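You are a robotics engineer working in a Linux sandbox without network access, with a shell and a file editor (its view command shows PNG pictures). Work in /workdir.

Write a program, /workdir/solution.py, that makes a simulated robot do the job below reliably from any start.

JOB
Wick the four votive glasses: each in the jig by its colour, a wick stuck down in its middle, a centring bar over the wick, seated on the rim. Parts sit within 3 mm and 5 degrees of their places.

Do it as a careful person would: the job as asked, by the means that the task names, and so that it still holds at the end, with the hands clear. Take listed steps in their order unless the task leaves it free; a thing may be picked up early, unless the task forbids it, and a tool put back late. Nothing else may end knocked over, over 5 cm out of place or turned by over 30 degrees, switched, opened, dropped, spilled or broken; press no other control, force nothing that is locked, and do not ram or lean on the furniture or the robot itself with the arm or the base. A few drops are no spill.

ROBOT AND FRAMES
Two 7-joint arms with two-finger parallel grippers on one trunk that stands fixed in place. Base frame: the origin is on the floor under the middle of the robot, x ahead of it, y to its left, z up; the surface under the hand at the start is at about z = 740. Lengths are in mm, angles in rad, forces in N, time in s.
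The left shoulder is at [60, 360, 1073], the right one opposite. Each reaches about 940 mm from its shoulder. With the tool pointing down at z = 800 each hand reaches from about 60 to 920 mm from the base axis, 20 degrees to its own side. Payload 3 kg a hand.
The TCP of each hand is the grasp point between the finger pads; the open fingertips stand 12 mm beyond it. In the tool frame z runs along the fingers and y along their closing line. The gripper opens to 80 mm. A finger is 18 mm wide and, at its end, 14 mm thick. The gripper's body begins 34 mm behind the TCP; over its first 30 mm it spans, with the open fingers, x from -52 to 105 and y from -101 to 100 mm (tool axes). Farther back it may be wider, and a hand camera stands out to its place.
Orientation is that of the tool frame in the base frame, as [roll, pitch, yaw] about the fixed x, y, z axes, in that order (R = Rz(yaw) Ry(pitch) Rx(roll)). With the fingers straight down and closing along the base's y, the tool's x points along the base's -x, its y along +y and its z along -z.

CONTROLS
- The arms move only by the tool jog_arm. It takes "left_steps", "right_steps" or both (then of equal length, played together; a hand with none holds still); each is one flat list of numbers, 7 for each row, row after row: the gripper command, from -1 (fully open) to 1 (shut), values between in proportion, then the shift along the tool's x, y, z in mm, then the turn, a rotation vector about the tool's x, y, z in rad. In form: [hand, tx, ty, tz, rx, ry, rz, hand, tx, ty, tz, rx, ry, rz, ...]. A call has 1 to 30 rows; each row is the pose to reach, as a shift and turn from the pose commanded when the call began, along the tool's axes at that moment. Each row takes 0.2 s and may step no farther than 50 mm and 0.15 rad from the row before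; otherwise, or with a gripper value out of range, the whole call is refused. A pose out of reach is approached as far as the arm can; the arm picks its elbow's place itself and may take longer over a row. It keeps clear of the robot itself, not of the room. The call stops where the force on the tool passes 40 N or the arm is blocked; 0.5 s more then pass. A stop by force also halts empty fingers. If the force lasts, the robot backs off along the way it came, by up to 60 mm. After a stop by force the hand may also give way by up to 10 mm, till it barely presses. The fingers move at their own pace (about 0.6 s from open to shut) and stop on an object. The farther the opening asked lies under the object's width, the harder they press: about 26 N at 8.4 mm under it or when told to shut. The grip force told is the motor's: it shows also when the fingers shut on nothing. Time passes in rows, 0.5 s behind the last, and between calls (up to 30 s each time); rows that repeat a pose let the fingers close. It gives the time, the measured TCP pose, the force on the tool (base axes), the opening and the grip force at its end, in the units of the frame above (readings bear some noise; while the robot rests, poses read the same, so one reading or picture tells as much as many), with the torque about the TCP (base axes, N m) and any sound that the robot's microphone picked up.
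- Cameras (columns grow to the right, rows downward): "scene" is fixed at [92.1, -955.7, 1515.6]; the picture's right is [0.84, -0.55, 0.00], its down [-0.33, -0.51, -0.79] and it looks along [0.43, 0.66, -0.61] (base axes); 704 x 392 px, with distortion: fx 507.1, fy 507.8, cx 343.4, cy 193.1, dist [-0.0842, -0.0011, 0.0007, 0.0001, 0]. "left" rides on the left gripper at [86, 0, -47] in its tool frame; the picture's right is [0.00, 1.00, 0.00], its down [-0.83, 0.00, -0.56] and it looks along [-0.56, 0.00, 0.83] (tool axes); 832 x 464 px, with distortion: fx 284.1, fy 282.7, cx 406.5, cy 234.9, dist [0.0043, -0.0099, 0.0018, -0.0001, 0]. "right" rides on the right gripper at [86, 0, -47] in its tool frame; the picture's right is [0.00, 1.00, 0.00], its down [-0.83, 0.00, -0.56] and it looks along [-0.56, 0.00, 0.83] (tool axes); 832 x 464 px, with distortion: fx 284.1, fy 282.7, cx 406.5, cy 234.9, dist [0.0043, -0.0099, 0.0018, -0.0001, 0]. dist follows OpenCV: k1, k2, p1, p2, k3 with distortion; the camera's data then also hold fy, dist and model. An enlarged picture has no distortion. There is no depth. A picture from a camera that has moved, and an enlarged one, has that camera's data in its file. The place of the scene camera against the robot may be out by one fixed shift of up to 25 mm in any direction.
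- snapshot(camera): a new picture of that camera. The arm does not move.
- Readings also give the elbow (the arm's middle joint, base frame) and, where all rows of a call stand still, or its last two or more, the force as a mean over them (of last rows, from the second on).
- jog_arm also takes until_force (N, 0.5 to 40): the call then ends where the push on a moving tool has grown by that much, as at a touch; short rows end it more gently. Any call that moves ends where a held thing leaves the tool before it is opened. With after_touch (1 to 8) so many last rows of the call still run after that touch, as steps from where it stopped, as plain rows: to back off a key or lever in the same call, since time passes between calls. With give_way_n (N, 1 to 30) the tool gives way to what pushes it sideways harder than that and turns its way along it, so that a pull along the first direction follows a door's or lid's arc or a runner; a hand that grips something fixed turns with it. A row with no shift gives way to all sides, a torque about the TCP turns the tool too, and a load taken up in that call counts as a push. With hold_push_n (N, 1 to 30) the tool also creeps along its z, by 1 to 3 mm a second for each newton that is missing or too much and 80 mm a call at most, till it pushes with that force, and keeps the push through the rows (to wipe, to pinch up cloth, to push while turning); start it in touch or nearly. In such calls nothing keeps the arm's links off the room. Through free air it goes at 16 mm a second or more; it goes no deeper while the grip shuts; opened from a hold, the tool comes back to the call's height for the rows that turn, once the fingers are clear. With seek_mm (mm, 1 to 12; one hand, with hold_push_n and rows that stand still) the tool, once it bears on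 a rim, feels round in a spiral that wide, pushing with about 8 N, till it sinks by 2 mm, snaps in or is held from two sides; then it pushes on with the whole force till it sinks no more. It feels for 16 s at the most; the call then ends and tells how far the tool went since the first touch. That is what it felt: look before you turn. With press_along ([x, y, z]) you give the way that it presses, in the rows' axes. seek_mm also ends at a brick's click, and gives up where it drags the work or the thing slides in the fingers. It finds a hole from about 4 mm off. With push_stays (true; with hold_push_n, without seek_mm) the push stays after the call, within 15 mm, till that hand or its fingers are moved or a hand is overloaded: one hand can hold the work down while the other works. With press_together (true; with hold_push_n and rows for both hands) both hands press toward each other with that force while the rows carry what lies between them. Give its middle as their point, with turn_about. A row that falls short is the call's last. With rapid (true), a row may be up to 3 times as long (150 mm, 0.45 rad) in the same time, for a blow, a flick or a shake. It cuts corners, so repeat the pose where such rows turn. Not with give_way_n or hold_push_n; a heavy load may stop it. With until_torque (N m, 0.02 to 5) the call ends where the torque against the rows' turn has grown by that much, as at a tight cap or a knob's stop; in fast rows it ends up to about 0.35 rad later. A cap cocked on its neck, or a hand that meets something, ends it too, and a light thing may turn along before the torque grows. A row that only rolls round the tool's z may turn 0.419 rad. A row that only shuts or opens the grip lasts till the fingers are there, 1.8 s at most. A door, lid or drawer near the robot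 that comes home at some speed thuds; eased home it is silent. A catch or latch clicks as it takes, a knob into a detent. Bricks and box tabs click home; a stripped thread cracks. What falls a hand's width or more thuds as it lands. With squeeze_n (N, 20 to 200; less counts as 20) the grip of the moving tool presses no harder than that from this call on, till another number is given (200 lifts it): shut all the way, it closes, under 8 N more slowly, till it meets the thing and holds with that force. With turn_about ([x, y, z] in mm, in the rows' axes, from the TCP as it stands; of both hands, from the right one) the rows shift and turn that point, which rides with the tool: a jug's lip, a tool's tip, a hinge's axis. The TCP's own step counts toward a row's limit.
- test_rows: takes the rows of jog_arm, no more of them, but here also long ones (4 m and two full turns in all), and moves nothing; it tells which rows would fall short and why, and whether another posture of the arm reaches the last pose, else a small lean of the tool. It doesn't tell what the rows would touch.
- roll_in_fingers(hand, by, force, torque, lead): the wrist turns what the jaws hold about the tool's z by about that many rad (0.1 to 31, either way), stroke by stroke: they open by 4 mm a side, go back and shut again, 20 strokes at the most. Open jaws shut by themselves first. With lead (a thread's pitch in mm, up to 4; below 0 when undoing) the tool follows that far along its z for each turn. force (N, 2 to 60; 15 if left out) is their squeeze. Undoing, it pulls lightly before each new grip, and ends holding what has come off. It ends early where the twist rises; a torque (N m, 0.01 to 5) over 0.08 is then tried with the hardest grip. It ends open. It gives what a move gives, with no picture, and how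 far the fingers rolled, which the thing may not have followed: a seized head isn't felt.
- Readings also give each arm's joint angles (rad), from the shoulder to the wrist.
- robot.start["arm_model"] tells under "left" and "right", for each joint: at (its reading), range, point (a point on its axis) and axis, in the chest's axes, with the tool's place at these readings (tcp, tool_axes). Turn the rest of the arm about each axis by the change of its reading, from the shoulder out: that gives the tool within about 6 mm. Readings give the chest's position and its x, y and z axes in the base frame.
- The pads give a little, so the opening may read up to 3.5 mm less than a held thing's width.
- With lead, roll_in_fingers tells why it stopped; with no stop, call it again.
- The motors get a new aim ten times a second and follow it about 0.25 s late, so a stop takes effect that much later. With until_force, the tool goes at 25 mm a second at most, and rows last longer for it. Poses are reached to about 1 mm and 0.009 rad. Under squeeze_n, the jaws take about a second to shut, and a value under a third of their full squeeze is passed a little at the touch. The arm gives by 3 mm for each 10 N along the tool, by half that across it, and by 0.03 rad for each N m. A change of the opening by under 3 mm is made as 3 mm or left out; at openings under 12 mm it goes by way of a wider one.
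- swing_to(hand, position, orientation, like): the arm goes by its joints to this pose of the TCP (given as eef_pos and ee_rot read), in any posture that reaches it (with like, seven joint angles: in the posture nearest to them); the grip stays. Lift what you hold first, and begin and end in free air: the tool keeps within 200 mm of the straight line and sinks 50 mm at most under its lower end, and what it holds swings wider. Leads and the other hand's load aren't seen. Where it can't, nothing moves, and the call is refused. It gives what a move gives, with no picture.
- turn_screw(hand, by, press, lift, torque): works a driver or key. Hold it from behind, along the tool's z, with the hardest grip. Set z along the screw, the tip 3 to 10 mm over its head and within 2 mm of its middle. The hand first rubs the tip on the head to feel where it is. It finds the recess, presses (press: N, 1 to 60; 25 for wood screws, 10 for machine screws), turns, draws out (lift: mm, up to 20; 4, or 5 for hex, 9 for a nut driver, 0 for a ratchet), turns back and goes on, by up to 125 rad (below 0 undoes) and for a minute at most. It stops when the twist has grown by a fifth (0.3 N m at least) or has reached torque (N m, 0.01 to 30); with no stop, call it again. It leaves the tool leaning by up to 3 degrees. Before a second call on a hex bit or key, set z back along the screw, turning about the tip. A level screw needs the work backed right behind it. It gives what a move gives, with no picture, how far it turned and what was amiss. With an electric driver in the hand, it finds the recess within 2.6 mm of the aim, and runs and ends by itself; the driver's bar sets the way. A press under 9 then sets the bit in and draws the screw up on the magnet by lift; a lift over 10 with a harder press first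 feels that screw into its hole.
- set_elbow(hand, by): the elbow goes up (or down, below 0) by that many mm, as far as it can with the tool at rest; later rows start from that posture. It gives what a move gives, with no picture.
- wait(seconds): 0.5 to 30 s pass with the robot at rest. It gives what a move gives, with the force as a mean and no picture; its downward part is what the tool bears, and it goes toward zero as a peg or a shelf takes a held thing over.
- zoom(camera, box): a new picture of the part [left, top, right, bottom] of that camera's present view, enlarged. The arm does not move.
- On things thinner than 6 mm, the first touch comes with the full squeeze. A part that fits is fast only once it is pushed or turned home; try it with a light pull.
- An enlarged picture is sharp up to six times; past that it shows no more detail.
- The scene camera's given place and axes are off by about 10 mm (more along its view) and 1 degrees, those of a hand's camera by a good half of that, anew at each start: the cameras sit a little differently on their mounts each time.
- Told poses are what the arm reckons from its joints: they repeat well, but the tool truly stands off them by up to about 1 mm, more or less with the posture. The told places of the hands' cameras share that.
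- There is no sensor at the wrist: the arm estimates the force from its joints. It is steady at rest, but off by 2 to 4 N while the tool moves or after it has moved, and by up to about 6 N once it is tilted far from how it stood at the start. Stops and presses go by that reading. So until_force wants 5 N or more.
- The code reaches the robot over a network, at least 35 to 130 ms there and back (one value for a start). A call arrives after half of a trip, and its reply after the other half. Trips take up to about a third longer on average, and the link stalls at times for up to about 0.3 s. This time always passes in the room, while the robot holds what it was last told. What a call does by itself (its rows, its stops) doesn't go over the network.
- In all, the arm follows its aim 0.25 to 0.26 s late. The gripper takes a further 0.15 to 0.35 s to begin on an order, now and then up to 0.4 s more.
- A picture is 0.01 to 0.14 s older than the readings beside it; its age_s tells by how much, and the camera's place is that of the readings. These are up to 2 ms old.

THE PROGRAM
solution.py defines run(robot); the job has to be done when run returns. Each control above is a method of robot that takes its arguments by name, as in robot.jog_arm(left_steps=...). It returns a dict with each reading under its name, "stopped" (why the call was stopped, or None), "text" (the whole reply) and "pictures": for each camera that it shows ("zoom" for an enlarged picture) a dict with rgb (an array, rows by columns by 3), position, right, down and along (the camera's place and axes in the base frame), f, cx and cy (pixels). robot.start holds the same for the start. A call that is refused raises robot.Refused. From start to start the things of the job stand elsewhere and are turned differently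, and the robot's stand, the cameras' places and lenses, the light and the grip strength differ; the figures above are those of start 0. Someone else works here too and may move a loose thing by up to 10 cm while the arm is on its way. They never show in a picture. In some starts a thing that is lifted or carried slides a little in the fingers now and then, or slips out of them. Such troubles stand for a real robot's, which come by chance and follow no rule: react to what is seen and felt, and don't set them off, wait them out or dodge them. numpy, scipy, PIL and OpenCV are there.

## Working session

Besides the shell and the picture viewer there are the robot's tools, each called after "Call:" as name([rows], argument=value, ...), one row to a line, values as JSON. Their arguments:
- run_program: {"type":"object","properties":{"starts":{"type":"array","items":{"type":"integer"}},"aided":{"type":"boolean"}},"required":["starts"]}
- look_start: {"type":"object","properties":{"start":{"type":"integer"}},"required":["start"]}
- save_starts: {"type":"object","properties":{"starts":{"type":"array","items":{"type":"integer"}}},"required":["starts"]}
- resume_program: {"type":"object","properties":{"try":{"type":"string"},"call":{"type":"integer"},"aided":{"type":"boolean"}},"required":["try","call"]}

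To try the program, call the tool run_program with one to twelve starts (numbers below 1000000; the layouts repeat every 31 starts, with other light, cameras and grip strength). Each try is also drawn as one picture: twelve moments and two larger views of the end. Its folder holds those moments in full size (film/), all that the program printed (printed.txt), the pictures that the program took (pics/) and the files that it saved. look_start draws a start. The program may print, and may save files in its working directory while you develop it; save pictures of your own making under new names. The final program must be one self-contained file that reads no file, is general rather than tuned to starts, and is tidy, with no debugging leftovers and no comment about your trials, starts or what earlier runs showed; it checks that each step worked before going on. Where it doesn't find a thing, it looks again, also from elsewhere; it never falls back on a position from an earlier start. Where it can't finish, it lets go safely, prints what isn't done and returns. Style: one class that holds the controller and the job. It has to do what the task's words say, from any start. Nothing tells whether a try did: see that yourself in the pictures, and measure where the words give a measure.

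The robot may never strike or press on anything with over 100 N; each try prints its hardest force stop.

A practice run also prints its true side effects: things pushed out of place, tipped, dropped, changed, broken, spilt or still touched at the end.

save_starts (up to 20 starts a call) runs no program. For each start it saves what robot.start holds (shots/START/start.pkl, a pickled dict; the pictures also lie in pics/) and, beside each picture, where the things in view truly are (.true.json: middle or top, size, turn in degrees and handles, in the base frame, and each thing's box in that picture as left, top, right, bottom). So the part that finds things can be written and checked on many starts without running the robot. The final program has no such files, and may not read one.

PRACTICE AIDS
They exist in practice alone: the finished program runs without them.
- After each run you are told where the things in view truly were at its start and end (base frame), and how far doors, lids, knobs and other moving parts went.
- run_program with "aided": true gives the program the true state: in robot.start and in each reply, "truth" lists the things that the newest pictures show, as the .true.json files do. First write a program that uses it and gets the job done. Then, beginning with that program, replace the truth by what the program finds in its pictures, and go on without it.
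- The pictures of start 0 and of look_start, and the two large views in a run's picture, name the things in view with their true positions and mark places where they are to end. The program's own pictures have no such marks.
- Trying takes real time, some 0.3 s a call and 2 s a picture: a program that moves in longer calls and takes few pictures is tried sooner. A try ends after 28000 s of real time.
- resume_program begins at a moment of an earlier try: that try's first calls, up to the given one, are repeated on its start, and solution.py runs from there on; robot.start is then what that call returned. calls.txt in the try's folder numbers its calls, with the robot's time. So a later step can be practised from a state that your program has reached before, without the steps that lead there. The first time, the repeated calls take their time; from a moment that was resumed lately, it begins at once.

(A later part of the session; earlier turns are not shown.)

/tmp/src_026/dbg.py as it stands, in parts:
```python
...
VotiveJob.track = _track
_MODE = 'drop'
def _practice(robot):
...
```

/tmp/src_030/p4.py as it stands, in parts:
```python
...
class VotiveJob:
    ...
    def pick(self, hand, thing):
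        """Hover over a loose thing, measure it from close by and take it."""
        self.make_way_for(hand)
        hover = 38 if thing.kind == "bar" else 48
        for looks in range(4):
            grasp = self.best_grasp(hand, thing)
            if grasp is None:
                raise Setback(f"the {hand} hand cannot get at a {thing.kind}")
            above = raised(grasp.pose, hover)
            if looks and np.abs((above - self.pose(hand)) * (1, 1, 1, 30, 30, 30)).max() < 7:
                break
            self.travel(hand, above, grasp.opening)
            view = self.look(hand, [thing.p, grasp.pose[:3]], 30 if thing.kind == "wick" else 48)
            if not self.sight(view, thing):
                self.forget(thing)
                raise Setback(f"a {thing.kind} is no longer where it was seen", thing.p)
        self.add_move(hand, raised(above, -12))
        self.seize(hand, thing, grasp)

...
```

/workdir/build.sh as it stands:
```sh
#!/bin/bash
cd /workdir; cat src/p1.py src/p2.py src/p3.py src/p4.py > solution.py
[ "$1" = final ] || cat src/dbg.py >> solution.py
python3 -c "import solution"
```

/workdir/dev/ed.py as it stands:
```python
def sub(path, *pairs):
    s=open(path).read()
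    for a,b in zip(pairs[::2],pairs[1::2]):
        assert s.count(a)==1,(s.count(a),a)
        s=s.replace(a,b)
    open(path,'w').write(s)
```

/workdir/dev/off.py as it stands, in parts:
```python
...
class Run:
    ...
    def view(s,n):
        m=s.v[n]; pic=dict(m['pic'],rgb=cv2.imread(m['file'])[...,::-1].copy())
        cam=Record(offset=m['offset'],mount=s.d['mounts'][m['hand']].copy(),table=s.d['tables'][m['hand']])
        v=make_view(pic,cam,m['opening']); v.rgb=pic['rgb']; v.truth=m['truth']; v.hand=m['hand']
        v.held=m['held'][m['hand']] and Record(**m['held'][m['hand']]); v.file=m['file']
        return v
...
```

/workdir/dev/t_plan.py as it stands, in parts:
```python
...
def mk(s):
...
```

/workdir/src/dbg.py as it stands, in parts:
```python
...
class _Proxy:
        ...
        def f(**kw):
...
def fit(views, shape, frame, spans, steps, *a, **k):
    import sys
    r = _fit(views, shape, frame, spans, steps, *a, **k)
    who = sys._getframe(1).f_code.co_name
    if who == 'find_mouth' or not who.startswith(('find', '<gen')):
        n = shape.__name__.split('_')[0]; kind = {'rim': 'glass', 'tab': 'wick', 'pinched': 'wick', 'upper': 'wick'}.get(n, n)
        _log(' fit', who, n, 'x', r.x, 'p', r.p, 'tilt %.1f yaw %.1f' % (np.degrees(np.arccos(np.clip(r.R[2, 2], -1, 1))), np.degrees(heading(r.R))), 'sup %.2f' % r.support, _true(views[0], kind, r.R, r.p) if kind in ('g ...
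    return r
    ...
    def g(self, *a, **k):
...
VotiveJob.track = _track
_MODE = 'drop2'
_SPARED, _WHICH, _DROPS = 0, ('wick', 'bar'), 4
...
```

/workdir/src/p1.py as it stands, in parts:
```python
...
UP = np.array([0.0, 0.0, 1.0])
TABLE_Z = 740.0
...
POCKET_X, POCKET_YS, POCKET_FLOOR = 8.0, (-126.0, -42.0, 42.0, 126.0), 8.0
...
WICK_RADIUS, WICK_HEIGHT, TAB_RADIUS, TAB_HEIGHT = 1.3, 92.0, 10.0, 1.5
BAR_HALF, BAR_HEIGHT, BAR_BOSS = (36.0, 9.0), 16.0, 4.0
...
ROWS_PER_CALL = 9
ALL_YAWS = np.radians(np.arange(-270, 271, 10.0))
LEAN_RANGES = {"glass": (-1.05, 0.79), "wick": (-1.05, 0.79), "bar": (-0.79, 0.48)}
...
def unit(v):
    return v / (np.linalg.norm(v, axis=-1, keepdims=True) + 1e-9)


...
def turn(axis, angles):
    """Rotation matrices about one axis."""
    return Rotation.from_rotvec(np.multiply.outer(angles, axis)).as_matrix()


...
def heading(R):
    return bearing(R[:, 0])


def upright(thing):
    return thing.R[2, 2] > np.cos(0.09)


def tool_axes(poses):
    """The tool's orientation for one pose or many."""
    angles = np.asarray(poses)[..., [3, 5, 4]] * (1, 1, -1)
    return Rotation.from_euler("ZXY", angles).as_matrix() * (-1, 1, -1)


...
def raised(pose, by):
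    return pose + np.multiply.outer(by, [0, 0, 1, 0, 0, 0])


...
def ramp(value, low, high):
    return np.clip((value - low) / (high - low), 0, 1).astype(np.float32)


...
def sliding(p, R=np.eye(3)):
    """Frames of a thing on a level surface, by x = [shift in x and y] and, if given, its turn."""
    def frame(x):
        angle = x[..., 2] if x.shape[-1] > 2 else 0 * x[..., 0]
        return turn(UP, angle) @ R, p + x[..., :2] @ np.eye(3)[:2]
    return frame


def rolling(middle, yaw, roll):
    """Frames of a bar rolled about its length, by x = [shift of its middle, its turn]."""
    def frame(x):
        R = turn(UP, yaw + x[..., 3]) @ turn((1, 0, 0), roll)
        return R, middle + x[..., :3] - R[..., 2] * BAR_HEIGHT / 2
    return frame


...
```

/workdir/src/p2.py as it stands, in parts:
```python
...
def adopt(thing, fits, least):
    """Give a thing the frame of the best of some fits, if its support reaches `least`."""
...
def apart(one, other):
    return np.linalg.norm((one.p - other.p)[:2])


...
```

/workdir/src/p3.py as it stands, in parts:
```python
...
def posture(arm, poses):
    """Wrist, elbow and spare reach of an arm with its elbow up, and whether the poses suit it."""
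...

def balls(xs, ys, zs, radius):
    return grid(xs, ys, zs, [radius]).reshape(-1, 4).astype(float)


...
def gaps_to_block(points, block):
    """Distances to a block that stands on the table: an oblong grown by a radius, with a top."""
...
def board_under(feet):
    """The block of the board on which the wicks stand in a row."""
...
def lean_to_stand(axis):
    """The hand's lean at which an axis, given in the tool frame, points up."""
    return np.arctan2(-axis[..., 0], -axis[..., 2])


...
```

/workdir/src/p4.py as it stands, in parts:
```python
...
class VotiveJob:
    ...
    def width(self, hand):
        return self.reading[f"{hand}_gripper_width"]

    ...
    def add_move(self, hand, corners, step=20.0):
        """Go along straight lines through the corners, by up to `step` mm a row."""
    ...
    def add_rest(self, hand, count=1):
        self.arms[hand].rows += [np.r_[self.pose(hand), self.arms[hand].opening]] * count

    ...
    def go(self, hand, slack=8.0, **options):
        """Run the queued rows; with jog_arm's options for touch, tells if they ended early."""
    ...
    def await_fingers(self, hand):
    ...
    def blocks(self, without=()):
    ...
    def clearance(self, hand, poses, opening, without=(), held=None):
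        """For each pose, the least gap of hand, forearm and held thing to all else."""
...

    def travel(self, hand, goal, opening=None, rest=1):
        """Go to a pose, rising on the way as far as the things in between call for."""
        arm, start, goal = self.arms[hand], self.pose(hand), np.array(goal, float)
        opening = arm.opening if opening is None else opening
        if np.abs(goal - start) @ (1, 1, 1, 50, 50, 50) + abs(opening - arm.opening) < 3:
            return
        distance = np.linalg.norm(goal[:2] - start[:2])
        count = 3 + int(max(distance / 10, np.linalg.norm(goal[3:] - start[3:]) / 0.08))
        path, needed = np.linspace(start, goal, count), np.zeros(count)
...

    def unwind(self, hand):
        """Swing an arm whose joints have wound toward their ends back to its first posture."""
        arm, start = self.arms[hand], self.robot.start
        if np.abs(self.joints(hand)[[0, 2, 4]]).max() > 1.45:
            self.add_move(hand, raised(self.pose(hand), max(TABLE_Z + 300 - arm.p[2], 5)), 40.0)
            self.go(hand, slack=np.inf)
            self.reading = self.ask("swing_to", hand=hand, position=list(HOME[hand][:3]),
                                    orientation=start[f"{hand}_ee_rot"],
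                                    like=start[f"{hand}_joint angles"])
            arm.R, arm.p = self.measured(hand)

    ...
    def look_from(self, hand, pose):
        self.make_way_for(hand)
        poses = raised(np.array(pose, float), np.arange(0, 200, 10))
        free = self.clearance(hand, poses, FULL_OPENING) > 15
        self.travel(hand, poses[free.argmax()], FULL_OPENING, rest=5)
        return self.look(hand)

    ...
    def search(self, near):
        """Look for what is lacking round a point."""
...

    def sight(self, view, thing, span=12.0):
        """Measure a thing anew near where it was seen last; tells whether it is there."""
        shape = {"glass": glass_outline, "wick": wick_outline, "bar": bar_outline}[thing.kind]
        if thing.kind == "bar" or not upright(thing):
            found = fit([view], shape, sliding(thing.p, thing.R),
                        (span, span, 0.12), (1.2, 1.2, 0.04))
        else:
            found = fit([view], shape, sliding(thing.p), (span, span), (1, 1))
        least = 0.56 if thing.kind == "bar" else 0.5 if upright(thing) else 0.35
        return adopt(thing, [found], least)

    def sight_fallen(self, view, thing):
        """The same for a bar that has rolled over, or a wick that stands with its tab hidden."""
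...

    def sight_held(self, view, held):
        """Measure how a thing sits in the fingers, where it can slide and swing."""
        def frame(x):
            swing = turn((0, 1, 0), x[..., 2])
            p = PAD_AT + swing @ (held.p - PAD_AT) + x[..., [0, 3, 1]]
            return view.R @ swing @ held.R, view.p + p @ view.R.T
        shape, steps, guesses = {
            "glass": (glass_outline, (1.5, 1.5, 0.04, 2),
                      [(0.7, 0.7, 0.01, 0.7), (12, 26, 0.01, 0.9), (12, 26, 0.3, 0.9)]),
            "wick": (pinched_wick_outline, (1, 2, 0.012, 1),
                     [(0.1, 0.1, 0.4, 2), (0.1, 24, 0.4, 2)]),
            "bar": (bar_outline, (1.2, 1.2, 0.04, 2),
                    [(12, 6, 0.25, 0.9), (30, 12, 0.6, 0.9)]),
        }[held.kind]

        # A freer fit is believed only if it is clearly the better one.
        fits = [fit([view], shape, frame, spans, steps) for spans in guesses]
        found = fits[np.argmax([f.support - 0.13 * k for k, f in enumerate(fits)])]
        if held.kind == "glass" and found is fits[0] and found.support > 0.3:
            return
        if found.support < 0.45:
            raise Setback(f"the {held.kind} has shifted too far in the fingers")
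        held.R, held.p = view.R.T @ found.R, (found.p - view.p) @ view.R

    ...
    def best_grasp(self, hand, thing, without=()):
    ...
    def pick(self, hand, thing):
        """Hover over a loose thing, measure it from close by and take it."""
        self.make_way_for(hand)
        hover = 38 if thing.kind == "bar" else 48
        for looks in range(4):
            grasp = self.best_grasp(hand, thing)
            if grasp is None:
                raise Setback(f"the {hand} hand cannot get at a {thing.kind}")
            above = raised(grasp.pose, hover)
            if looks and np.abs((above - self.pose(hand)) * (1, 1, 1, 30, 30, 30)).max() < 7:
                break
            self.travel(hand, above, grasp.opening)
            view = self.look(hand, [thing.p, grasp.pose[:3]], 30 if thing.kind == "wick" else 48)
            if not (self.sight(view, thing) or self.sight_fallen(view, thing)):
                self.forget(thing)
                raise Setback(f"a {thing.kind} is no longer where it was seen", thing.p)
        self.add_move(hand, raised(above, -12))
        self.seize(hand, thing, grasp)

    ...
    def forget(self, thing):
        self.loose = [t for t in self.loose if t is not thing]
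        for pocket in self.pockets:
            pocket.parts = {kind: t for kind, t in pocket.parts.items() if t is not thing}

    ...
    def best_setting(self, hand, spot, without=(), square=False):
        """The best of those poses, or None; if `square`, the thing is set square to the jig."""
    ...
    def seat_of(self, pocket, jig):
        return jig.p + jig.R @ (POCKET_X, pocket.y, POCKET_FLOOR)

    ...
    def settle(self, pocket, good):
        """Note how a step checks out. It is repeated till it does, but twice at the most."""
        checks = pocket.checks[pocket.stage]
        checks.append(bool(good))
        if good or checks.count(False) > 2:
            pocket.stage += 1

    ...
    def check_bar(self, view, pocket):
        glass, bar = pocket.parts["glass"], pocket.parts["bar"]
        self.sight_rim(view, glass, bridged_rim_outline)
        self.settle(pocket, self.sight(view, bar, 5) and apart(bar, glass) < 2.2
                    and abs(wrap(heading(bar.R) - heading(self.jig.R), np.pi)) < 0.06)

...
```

```bash
cd /workdir; cp -r src /tmp/src_034; python3 - <<'E'
import sys; sys.path.insert(0,'dev')
from ed import sub
sub('src/p3.py','''def balls(xs, ys, zs, radius):''','''def within_reach(arm, poses, spare):
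    """The poses, drawn toward the shoulder where they leave less reach than `spare`."""
    poses = np.array(poses, float)
    for _ in range(3):
        lack = np.maximum(spare - posture(arm, poses).spare, 0)
        poses[:, :2] -= lack[:, None] * unit(poses[:, :2] - arm.shoulder[:2])
    return poses


def balls(xs, ys, zs, radius):''')
s=open('src/p4.py').read()
a=s.index('    def travel(self'); b=s.index('    def unwind(self')
s=s[:a]+'''    def route(self, hand, goal, opening, bulge):
        """A path that bulges to one side, and rises as far as the things on the way call for."""
        arm, start = self.arms[hand], self.pose(hand)
        leg = goal - start
        count = 3 + int(max(np.linalg.norm(leg[:2]) / 10, np.linalg.norm(leg[3:]) / 0.08))
        path, needed = np.linspace(start, goal, count), np.zeros(count)
        path[:, :2] += bulge * np.outer(np.sin(np.linspace(0, np.pi, count)), (-leg[1], leg[0]))
        if not arm.held and np.linalg.norm(leg[:2]) > 30:
            path[:, 2] = np.maximum(path[:, 2], TABLE_Z + WICK_HEIGHT + 40)
        path, low = within_reach(arm, path, 2), np.arange(count)
        for _ in range(60):
            gaps = self.clearance(hand, path[low], max(opening, self.width(hand)), held=arm.held)
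            low, gaps = low[gaps < 15], gaps[gaps < 15]
            if not len(low):
                break
            path[low, 2] += np.maximum(16 - gaps, 4)
            needed[low] = path[low, 2]
        away = np.linalg.norm(path[:, None, :2] - path[:, :2], axis=2)
        path[:, 2] = np.maximum(path[:, 2], (needed - 0.4 * np.maximum(away - 20, 0)).max(1))
        return path

    def hazard(self, hand, path):
        """How ill a path suits a load, which is best carried low and over free table."""
        over = np.max([ramp(gaps_to_block(path[:, :3] * (1, 1, 0), block), 55, 25)
                       for block in self.blocks() if not block.lean], 0)
        risk = path[:, 2] - TABLE_Z + 150 * over + 1000 * ~posture(self.arms[hand], path).possible
        return np.linalg.norm(np.diff(path[:, :2], axis=0), axis=1) @ risk[1:]

    def travel(self, hand, goal, opening=None, rest=1):
        """Go to a pose clear of the things in between; a load goes round them where it can."""
        arm, start, goal = self.arms[hand], self.pose(hand), np.array(goal, float)
        opening = arm.opening if opening is None else opening
        if np.abs(goal - start) @ (1, 1, 1, 50, 50, 50) + abs(opening - arm.opening) < 3:
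            return
        if arm.held:
            path = min((self.route(hand, goal, opening, bulge) for bulge in BULGES),
                       key=lambda way: self.hazard(hand, way))
        else:
            path = self.route(hand, goal, opening, 0)
        if path[0, 2] > start[2] + 3:
            self.add_move(hand, path[0], 25.0)
            self.add_rest(hand)
        arm.opening = opening
        self.add_move(hand, path, 40.0 if arm.held else 46.0)
        self.add_move(hand, goal, 32.0)
        self.add_rest(hand, rest)
        self.go(hand)
        self.await_fingers(hand)

'''+s[b:]
open('src/p4.py','w').write(s)
sub('src/p4.py','''        poses = raised(np.array(pose, float), np.arange(0, 200, 10))
''','''        poses = within_reach(self.arms[hand], raised(np.array(pose), np.arange(0, 200, 10)), 12)
''')
sub('src/p1.py','''ALL_YAWS = ''','''BULGES = (0, -0.13, 0.13, -0.26, 0.26, -0.4, 0.4)
ALL_YAWS = ''')
E
cat > dev/t_bow.py <<'E'
exec(open('dev/t_plan.py').read().split("if __name__")[0])
import sys
starts=[int(a) for a in sys.argv[1:]]
tiles=[]
for s in starts:
    job=mk(s); img=np.full((330,660,3),255,np.uint8)
    def px(p): return (int((480-p[1])/2),int((1020-p[0])/2))
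    job.board=board_under([t.p for t in job.loose if t.kind=='wick'])
    job.pockets=[Record(y=y,colour=c,stage=0,parts={}) for y,c in zip(POCKET_YS,('yellow','blue','pink','green'))]
    for b in job.blocks():
        c=np.array([(x*(b.half[0]+b.radius),y*(b.half[1]+b.radius),0) for x,y in((1,1),(1,-1),(-1,-1),(-1,1))])@turn(UP,b.yaw).T+b.p
        cv2.polylines(img,[np.array([px(q) for q in c])],True,(120,120,120))
    out=[]
    def carry(h,t,spot,above,col,without=(),square=False):
        arm=job.arms[h]; g=job.best_grasp(h,t)
        if g is None: return
        job.forget(t); R=tool_axes(g.pose)
        arm.held=Record(kind=t.kind,colour=None,width=g.width,R=tool_axes((0,0,0,0,lean_to_stand(UP@R),0)).T,p=(t.p-g.pose[:3])@R*(1,0,1))
        arm.rows=[np.r_[g.pose,0]]; job.reading[h+'_gripper_width']=g.width
        pose=job.best_setting(h,spot,without,square)
        if pose is None: pose=job.best_setting(h,job.jig.p+(-150,150,0))
        goal=raised(pose,above); t0=time.time()
        P=[job.route(h,goal,0,b) for b in BULGES]; H=[job.hazard(h,p) for p in P]; k=int(np.argmin(H))
        out.append(f'{t.kind[0]}{BULGES[k]} z{P[0][:,2].max():.0f}>{P[k][:,2].max():.0f} {time.time()-t0:.1f}s')
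        cv2.polylines(img,[np.array([px(q) for q in P[k]])],False,col); arm.held=None
    while (G:=[t for t in job.loose if t.kind=='glass']):
        t=min(G,key=lambda t:(g.cost if (g:=job.best_grasp('left',t)) else 99)+t.p[0]/300); k=[k for k in job.pockets if k.colour==t.colour][0]
        seat=job.seat_of(k,job.jig); carry('left',t,seat,41,(0,0,255)); job.forget(t); t.p=seat; k.parts['glass']=t
    for kind,dz,ab,col in(('wick',6,76,(0,160,0)),('bar',58,54,(255,0,0))):
        for k in job.pockets[::-1]:
            G=[t for t in job.loose if t.kind==kind]
            if not G: break
            t=min(G,key=lambda t:(g.cost if (g:=job.best_grasp('right',t)) else 99)+t.p[0]/1000)
            spot=k.parts['glass'].p+dz*UP; carry('right',t,spot,ab,col,list(k.parts.values()),kind=='bar'); job.forget(t); t.p=spot; t.R=np.eye(3); k.parts[kind]=t
    print(s,*out,sep=' | '); tiles.append(img)
cv2.imwrite('/tmp/bow.png',np.vstack([np.hstack(tiles[i:i+2]) for i in range(0,len(tiles),2)]))
E
python3 dev/t_bow.py 0 1 2 3 12 18
```

```text
0 | g-0.13 z839>839 0.1s | g0 z829>829 0.1s | g-0.13 z840>840 0.1s | g-0.13 z836>829 0.1s | w0.4 z907>907 0.1s | w-0.26 z907>907 0.1s | w-0.26 z907>907 0.1s | w-0.13 z907>907 0.1s | b0.13 z883>882 0.1s | b0.4 z882>882 0.1s | b-0.13 z882>882 0.1s | b0.13 z882>882 0.1s
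1 | g-0.4 z839>839 0.1s | g0 z829>829 0.1s | g0 z840>840 0.1s | g-0.13 z837>829 0.1s | w0.4 z907>907 0.1s | w-0.26 z907>907 0.1s | w-0.26 z907>907 0.1s | w0 z907>907 0.1s | b0.26 z883>882 0.2s | b0.4 z882>882 0.2s | b-0.13 z883>882 0.1s | b0.13 z882>882 0.1s
2 | g0 z829>829 0.0s | g0 z829>829 0.1s | g0 z839>839 0.1s | g-0.26 z885>829 0.1s | w0.26 z907>907 0.1s | w0.26 z907>907 0.1s | w0 z907>907 0.1s | w0 z907>907 0.1s | b-0.26 z883>882 0.1s | b0 z882>882 0.1s | b-0.13 z882>882 0.1s | b-0.26 z882>882 0.1s
3 | g-0.26 z839>839 0.1s | g0 z829>829 0.1s | g-0.13 z879>840 0.2s | g-0.13 z829>829 0.1s | w0.26 z907>907 0.1s | w0.26 z907>907 0.1s | w0 z907>907 0.1s | w0 z907>907 0.1s | b0.26 z882>882 0.1s | b-0.13 z882>882 0.1s | b-0.4 z882>882 0.1s | b0 z882>882 0.1s
12 | g-0.13 z840>840 0.1s | g0 z839>839 0.1s | g-0.4 z885>885 0.2s | g-0.26 z885>829 0.2s | w0.26 z907>907 0.1s | w0.4 z907>907 0.1s | w0 z907>907 0.1s | w0 z907>907 0.1s | b0.4 z883>882 0.1s | b0.26 z882>882 0.1s | b-0.4 z882>882 0.1s | b0 z881>881 0.2s
18 | g0 z829>829 0.1s | g0 z829>829 0.1s | g0 z839>839 0.1s | g-0.4 z888>829 0.2s | w-0.26 z907>907 0.1s | w-0.26 z907>907 0.1s | w-0.26 z907>907 0.1s | w-0.26 z907>907 0.0s | b0.13 z882>882 0.1s | b0.26 z883>882 0.1s | b0.4 z883>882 0.1s | b0.26 z882>882 0.1s
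```

View /tmp/bow.png

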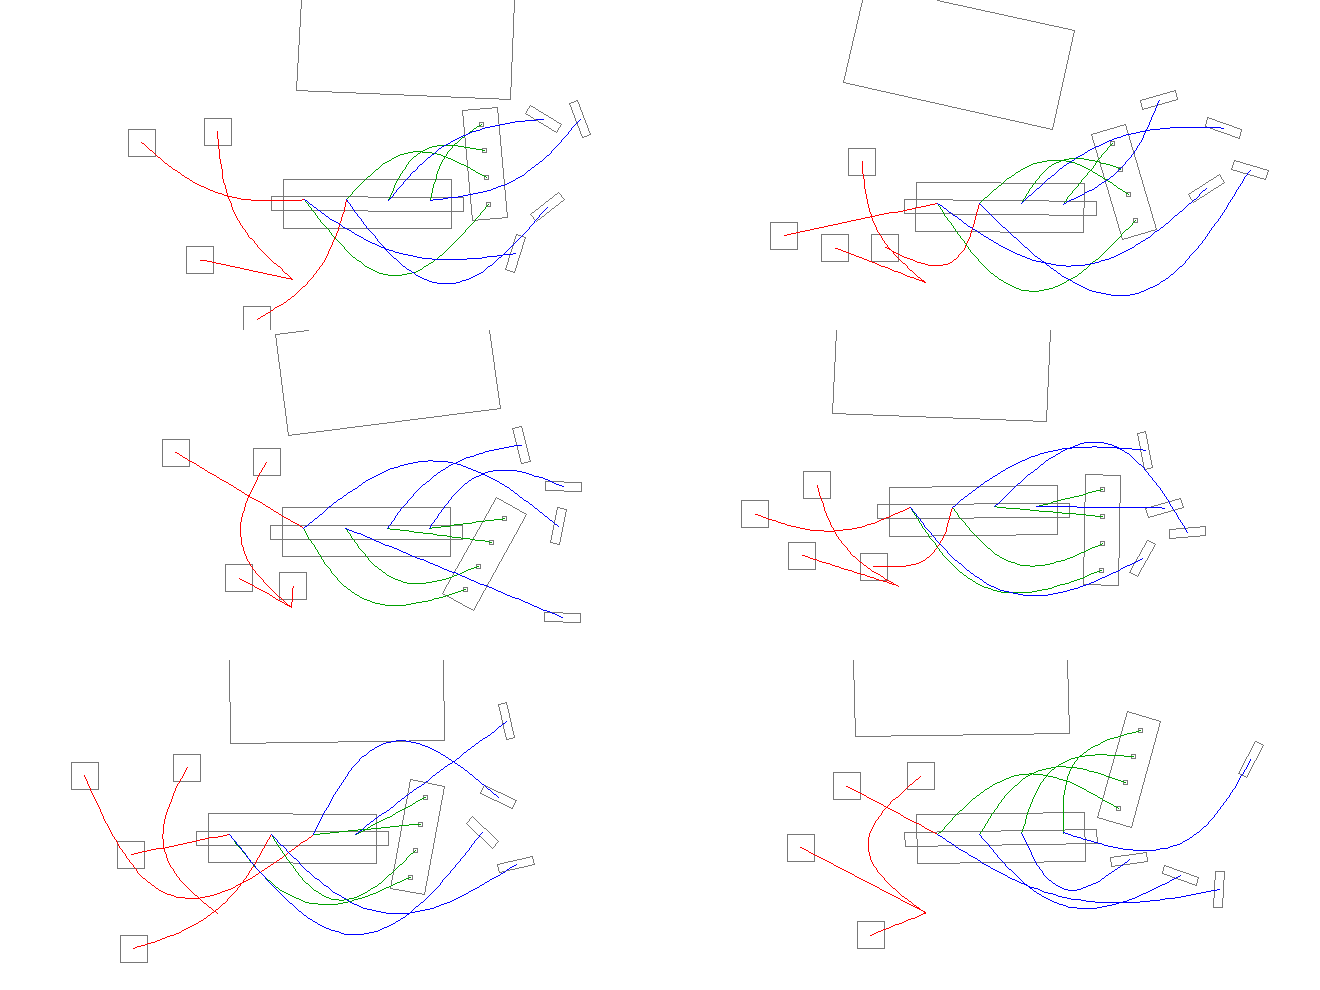

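```bash
cd /workdir; python3 - <<'E'
import sys; sys.path.insert(0,'dev')
from ed import sub
sub('src/p4.py','''        over = np.max([ramp(gaps_to_block(path[:, :3] * (1, 1, 0), block), 55, 25)
                       for block in self.blocks() if not block.lean], 0)
        risk = path[:, 2] - TABLE_Z + 150 * over + 1000 * ~posture(self.arms[hand], path).possible
''','''        stance = posture(self.arms[hand], path)
        room = np.min([gaps_to_block(path[:, :3] * (1, 1, 0), b) for b in self.blocks()], 0)
        risk = (path[:, 2] - TABLE_Z + 150 * ramp(room, 55, 25) + 60 * ramp(stance.spare, 120, 0)
                + 1000 * ~stance.possible)
''','''which is best carried low and over free table."""''','''which is best carried low, near and over free table."""''')
E
python3 dev/t_bow.py 0 1 2 3 12 18 >/dev/null
cat > dev/t_roll2.py <<'E'
exec(open('dev/off.py').read())
import re
for n,ss in ((33,(451,452,456,457)),(34,(451,456,457,458,459)),(31,(500,501,502,503,504,505,506,507,509,510,511))):
  for s in ss:
    r=Run(n,s); o=[]
    for l in open(r.dir+'/log.txt'):
        m=re.search(r'^\[(\d+) .*fit sight bar x \[([^\]]*)\] p \[([^\]]*)\].* yaw (\S+) sup (\S+)(?:.*truetilt (\d+))?',l)
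        if not m: continue
        x=np.array(m[2].split(),float); p=np.array(m[3].split(),float)-(*x[:2],0); yaw=np.radians(float(m[4]))-x[2]
        if p[2]>780: continue
        v=r.view(int(m[1])); t0=time.time()
        p[2]=min(p[2],744)
        u=fit([v],bar_outline,sliding(p,turn(UP,yaw)),(12,12,0.12),(1.2,1.2,0.04))
        F=[fit([v],bar_outline,rolling(p+8*UP,yaw,k*np.pi/2),(14,14,6,0.12),(1.5,1.5,3,0.04)) for k in range(4)]
        o.append(f"{m[1]} t{m[6] or ''} u{u.support:.2f} "+'/'.join('%d'%(100*f.support) for f in F))
    print(n,s,*o,sep=' | ',flush=True)
E
time python3 dev/t_roll2.py
```

```text
33 | 451 | 138 t0 u0.90 90/52/56/56 | 157 t0 u0.90 91/50/56/56 | 176 t0 u0.88 89/50/53/43 | 192 t180 u0.41 39/42/77/32 | 205 t180 u0.43 39/40/73/32 | 218 t180 u0.35 38/44/71/30 | 231 t180 u0.39 38/42/73/32
33 | 452 | 122 t0 u0.91 91/59/57/63 | 138 t0 u0.89 90/55/51/56 | 157 t90 u0.23 40/94/52/73 | 169 t90 u0.37 40/94/36/68 | 181 t90 u0.36 38/94/37/68 | 193 t90 u0.35 34/94/43/66
33 | 456 | 120 t0 u0.86 85/53/48/50 | 180 t0 u0.94 95/59/57/56 | 238 t0 u0.87 89/61/48/59 | 296 t0 u0.83 86/51/51/43 | 354 t0 u0.85 90/47/54/59 | 367 t91 u0.28 41/70/45/40 | 421 t91 u0.31 38/73/43/41 | 477 t91 u0.26 44/75/46/44 | 531 t91 u0.29 40/71/46/43
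33 | 457 | 164 t0 u0.94 94/54/59/63 | 224 t0 u0.93 94/56/56/59 | 282 t0 u0.94 96/57/56/58 | 340 t0 u0.89 92/58/55/56 | 357 t0 u0.90 92/57/54/61 | 369 t0 u0.94 94/65/58/62 | 381 t0 u0.93 94/54/57/56 | 394 t90 u0.23 29/72/37/33 | 408 t90 u0.21 27/74/31/34 | 421 t90 u0.28 27/75/28/40 | 435 t90 u0.20 30/73/36/34
34 | 451 | 119 t0 u0.89 89/52/55/53 | 138 t0 u0.90 90/50/55/56 | 150 t0 u0.87 88/52/53/53 | 168 t0 u0.88 89/51/54/57 | 188 t0 u0.75 85/45/38/38 | 198 t0 u0.85 87/51/52/57 | 216 t0 u0.87 89/55/52/64
34 | 456 | 120 t0 u0.86 88/56/53/53 | 139 t0 u0.94 95/65/57/67 | 151 t0 u0.86 89/60/47/59 | 169 t0 u0.83 87/56/50/53 | 181 t90 u0.35 42/88/40/37 | 202 t90 u0.27 33/93/34/65 | 205 t90 u0.30 40/88/52/58 | 215 t0 u0.92 92/66/59/59 | 232 t0 u0.86 88/54/42/57 | 244 t0 u0.91 92/52/50/70 | 255 t0 u0.83 90/47/37/32 | 265 t0 u0.92 95/67/60/66 | 282 t180 u0.65 84/58/89/52
34 | 457 | 146 t0 u0.93 94/61/58/65 | 188 t0 u0.93 94/55/58/54 | 200 t0 u0.93 93/56/58/63 | 219 t0 u0.94 96/59/51/58 | 231 t7 u0.62 57/53/47/53 | 249 t180 u0.41 55/46/80/48 | 251 t180 u0.36 45/42/79/45 | 273 t90 u0.26 48/94/29/67 | 276 t90 u0.27 38/90/38/52 | 288 t0 u0.92 91/56/54/72 | 300 t85 u0.20 23/21/24/28 | 313 t84 u0.36 41/53/39/40 | 328 t84 u0.30 36/52/39/41 | 384 t84 u0.33 36/47/36/36
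34 | 458 | 121 t0 u0.94 96/44/51/54
34 | 459
31 | 500 | 173 t u0.87 89/48/52/47 | 185 t u0.88 90/48/58/54 | 198 t u0.81 89/50/55/50 | 212 t u0.79 89/52/55/52
31 | 501 | 188 t u0.90 91/54/47/53 | 200 t u0.90 90/48/52/55 | 212 t u0.79 81/48/45/52 | 224 t u0.80 75/53/42/57
31 | 502 | 118 t u0.93 93/48/48/44 | 180 t u0.92 90/52/59/56 | 192 t u0.94 94/48/60/47 | 204 t u0.94 94/60/56/59 | 216 t u0.95 96/67/59/59
31 | 503 | 121 t u0.78 78/46/25/45 | 184 t u0.88 87/55/54/55 | 196 t u0.84 87/55/48/51 | 208 t u0.90 91/60/55/60 | 220 t u0.89 89/54/55/60
31 | 504 | 199 t u0.87 90/64/52/54 | 211 t u0.76 88/48/51/53 | 223 t u0.87 88/55/50/54 | 235 t u0.89 90/54/56/52
31 | 505 | 130 t u0.82 82/52/48/57 | 194 t u0.89 91/68/58/68 | 206 t u0.92 93/69/58/70 | 218 t u0.84 87/61/54/59 | 230 t u0.86 87/60/55/55
31 | 506 | 172 t u0.87 89/56/54/55 | 184 t u0.93 94/62/59/57 | 196 t u0.92 93/59/54/56 | 208 t u0.92 93/57/61/57
31 | 507 | 202 t u0.96 96/62/56/56 | 214 t u0.97 97/62/64/58 | 226 t u0.98 98/68/66/62 | 238 t u0.98 98/64/66/55
31 | 509 | 189 t u0.90 93/62/54/60 | 202 t u0.90 95/69/57/57 | 214 t u0.92 93/54/54/60 | 226 t u0.88 89/59/50/55
31 | 510 | 174 t u0.93 94/54/62/62 | 186 t u0.95 95/60/58/61 | 198 t u0.93 94/57/49/62 | 211 t u0.82 92/57/58/55
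31 | 511 | 145 t u0.83 83/35/39/39 | 208 t u0.93 95/55/64/69 | 220 t u0.89 94/62/64/59 | 232 t u0.94 95/60/56/56 | 244 t u0.93 93/57/62/59
real	1m25.306s
user	1m26.268s
sys	0m2.217s
```

View /tmp/bow.png

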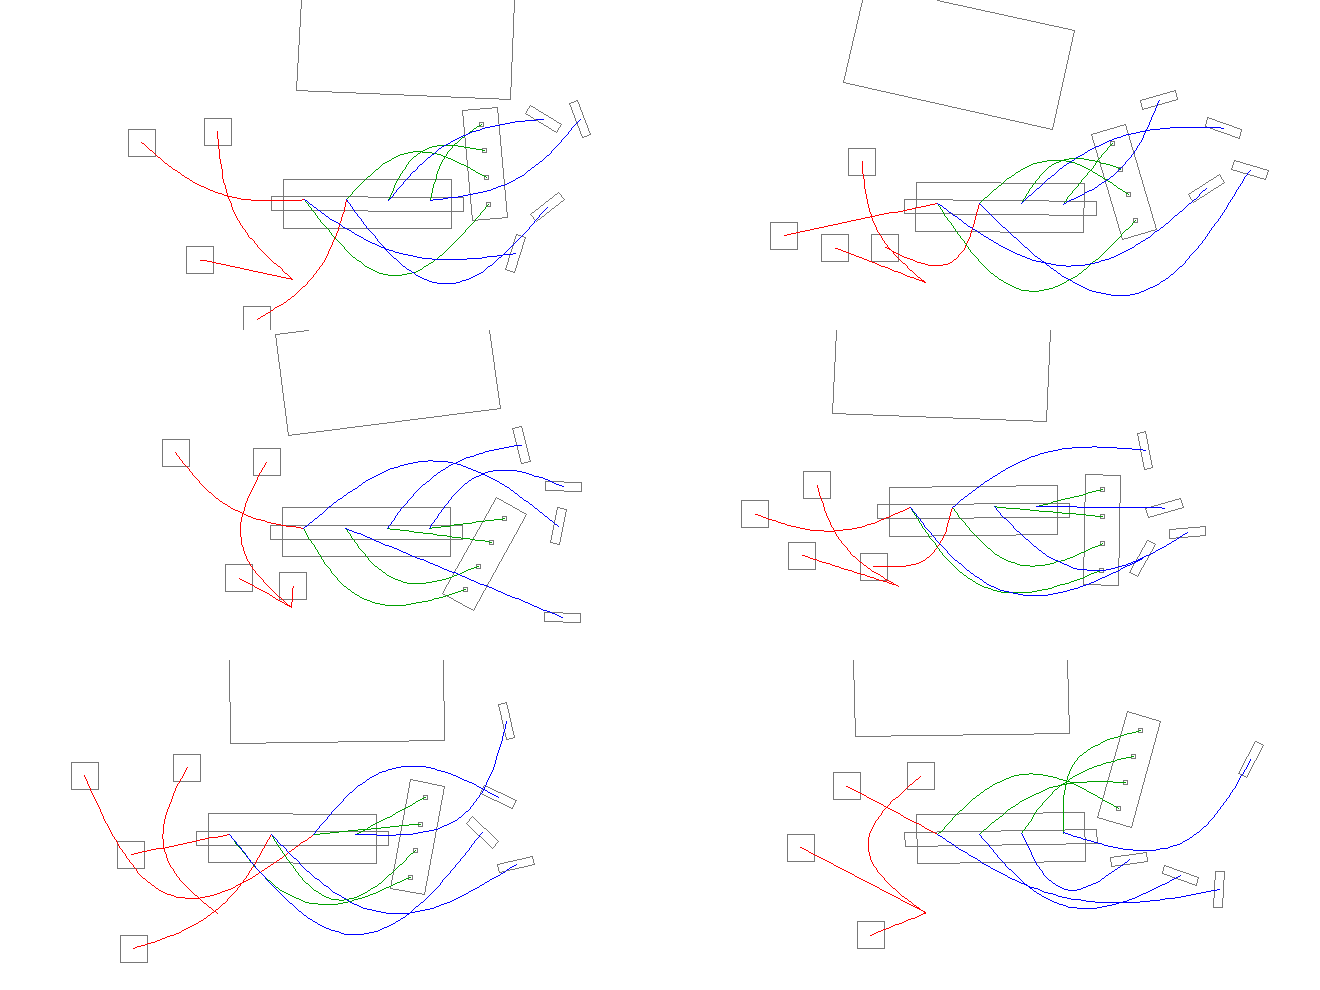

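```bash
cd /workdir; grep -E "SETBACK|DROP|LANDED|> pick|END|search_jig" runs/034_start460/log.txt | cut -c1-200 | tail -32
```

```text
[163 259.7s r333] > pick right wick[ 653.49 -574.18  744.  ]
[176 282.3s r361] > pick right wick[ 707.84 -574.31  744.  ]
[180 290.6s r369] DROP wick 4 [ 685.97 -498.78  879.49]
[184 295.9s r376] LANDED [619.0, -432.0, 800.0] tilt 0; [483.0, -184.0, 786.0] tilt 0; [709.0, -419.0, 769.0] tilt 64; [761.0, -573.0, 790.0] tilt 0;
[184 295.9s r376] SETBACK stick_wick dropped wick 2
[193 309.6s r391] > search_jig
[203 319.9s r408]  fit search_jig upper x [-37.22   5.09] p [ 583.65 -340.79  754.  ] tilt 0.0 yaw 0.0 sup 0.34 ERR [-35.35  91.21   0.  ] truetilt 0
[203 319.9s r408]  fit search_jig upper x [-37.15   5.06] p [ 583.72 -340.82  762.  ] tilt 0.0 yaw 0.0 sup 0.36 ERR [-35.28  91.18   8.  ] truetilt 0
[203 319.9s r408]  fit search_jig upper x [-9.11 28.51] p [ 611.8  -233.36  754.  ] tilt 0.0 yaw 0.0 sup 0.42 ERR [128.8  -49.36  14.  ] truetilt 0
[203 319.9s r408]  fit search_jig upper x [-9.19 28.4 ] p [ 611.72 -233.47  762.  ] tilt 0.0 yaw 0.0 sup 0.37 ERR [128.72 -49.47  22.  ] truetilt 0
[245 383.3s r478] > pick right wick[ 761.99 -574.25  744.  ]
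[258 406.9s r502] SETBACK stick_wick no wick was found within reach
[268 421.4s r517] > search_jig
[278 432.6s r532]  fit search_jig upper x [-18.94 -18.02] p [ 601.92 -363.9   754.  ] tilt 0.0 yaw 0.0 sup 0.32 ERR [-17.08  68.1    0.  ] truetilt 0
[278 432.6s r532]  fit search_jig upper x [-37.26   5.18] p [ 583.6 -340.7  762. ] tilt 0.0 yaw 0.0 sup 0.36 ERR [-35.4  91.3   8. ] truetilt 0
[318 493.3s r591] > pick right wick[ 484.4  -186.01  740.  ]
[322 502.3s r598] DROP wick 5 [ 591.19 -312.04  903.6 ]
[326 507.2s r603] LANDED [619.0, -432.0, 800.0] tilt 0; [598.0, -316.0, 808.0] tilt 0; [709.0, -419.0, 769.0] tilt 64; [482.0, -284.0, 786.0] tilt 0;
[326 507.2s r603] SETBACK stick_wick dropped wick 3
[335 520.9s r617] > search_jig
[345 531.1s r631]  fit search_jig upper x [-22.9   29.93] p [ 597.97 -315.94  754.  ] tilt 0.0 yaw 0.0 sup 0.62 ERR [-0.03  0.06 -8.  ] truetilt 0
[345 531.1s r631]  fit search_jig upper x [-22.86  29.83] p [ 598.01 -316.04  762.  ] tilt 0.0 yaw 0.0 sup 0.73 ERR [ 0.01 -0.04  0.  ] truetilt 0
[385 588.7s r699] > pick right wick[ 480.28 -281.46  740.  ]
[400 614.5s r734] > pick_again right yellow wick
[404 621.6s r741] DROP wick 4 [ 482.51 -443.94  842.2 ]
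[408 626.2s r747] LANDED [481.0, -443.0, 786.0] tilt 0; [598.0, -316.0, 808.0] tilt 0; [709.0, -419.0, 769.0] tilt 64; [482.0, -344.0, 786.0] tilt 0;
[408 626.2s r747] SETBACK set_aside dropped wick 4
[417 640.0s r761] > search_jig
[427 650.2s r775]  fit search_jig upper x [-38.57  22.64] p [ 582.25 -407.24  754.  ] tilt 0.0 yaw 0.0 sup 0.28 ERR [-15.75 -91.24  -8.  ] truetilt 0
[427 650.2s r775]  fit search_jig upper x [-40.04  21.87] p [ 580.78 -408.    762.  ] tilt 0.0 yaw 0.0 sup 0.32 ERR [-17.22 -92.     0.  ] truetilt 0
[469 713.5s r839] > pick right wick[ 479.4  -443.04  740.  ]
[481 734.2s r859] END 8 real 859 cpu 55
```

```bash
cd /workdir; python3 - <<'E'
import sys; sys.path.insert(0,'dev')
from ed import sub
s=open('src/p4.py').read()
a=s.index('    def sight(self'); b=s.index('    def sight_held(self')
s=s[:a]+'''    def sight(self, view, thing):
        """Measure a loose thing anew near where it was seen last; tells whether it is there."""
        def as_seen(shape, spans=(12, 12, 0.12), steps=(1.2, 1.2, 0.04)):
            return [fit([view], shape, sliding(thing.p, thing.R), spans, steps)]

        def rolled_over():
            middle = thing.p + thing.R[:, 2] * BAR_HEIGHT / 2
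            return [fit([view], bar_outline, rolling(middle, heading(thing.R), k * np.pi / 2),
                        (14, 14, 6, 0.12), (1.5, 1.5, 3, 0.04)) for k in range(4)]

        if thing.kind == "bar":
            fits = as_seen(bar_outline)
            return adopt(thing, fits, 0.74) or adopt(thing, fits + rolled_over(), 0.59)
        if thing.kind == "wick":
            return (adopt(thing, as_seen(wick_outline, (12, 12), (1, 1)), 0.5)
                    or adopt(thing, as_seen(upper_wick_outline, (6, 6), (1, 1)), 0.6))
        if upright(thing):
            return adopt(thing, as_seen(glass_outline, (12, 12), (1, 1)), 0.5)
        return adopt(thing, as_seen(glass_outline), 0.35)

'''+s[b:]
open('src/p4.py','w').write(s)
sub('src/p4.py','''            if not (self.sight(view, thing) or self.sight_fallen(view, thing)):''','''            if not self.sight(view, thing):''',
'''        self.settle(pocket, self.sight(view, bar, 5) and apart(bar, glass) < 2.2
''','''        found = fit([view], bar_outline, sliding(bar.p, bar.R), (5, 5, 0.12), (1.2, 1.2, 0.04))
        self.settle(pocket, adopt(bar, [found], 0.56) and apart(bar, glass) < 2.2
''')
sub('src/dbg.py',"_MODE = 'drop2'","_MODE = 'drop'")
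E
./build.sh; awk 'length>100' src/p?.py
```

```text
(no output)
```

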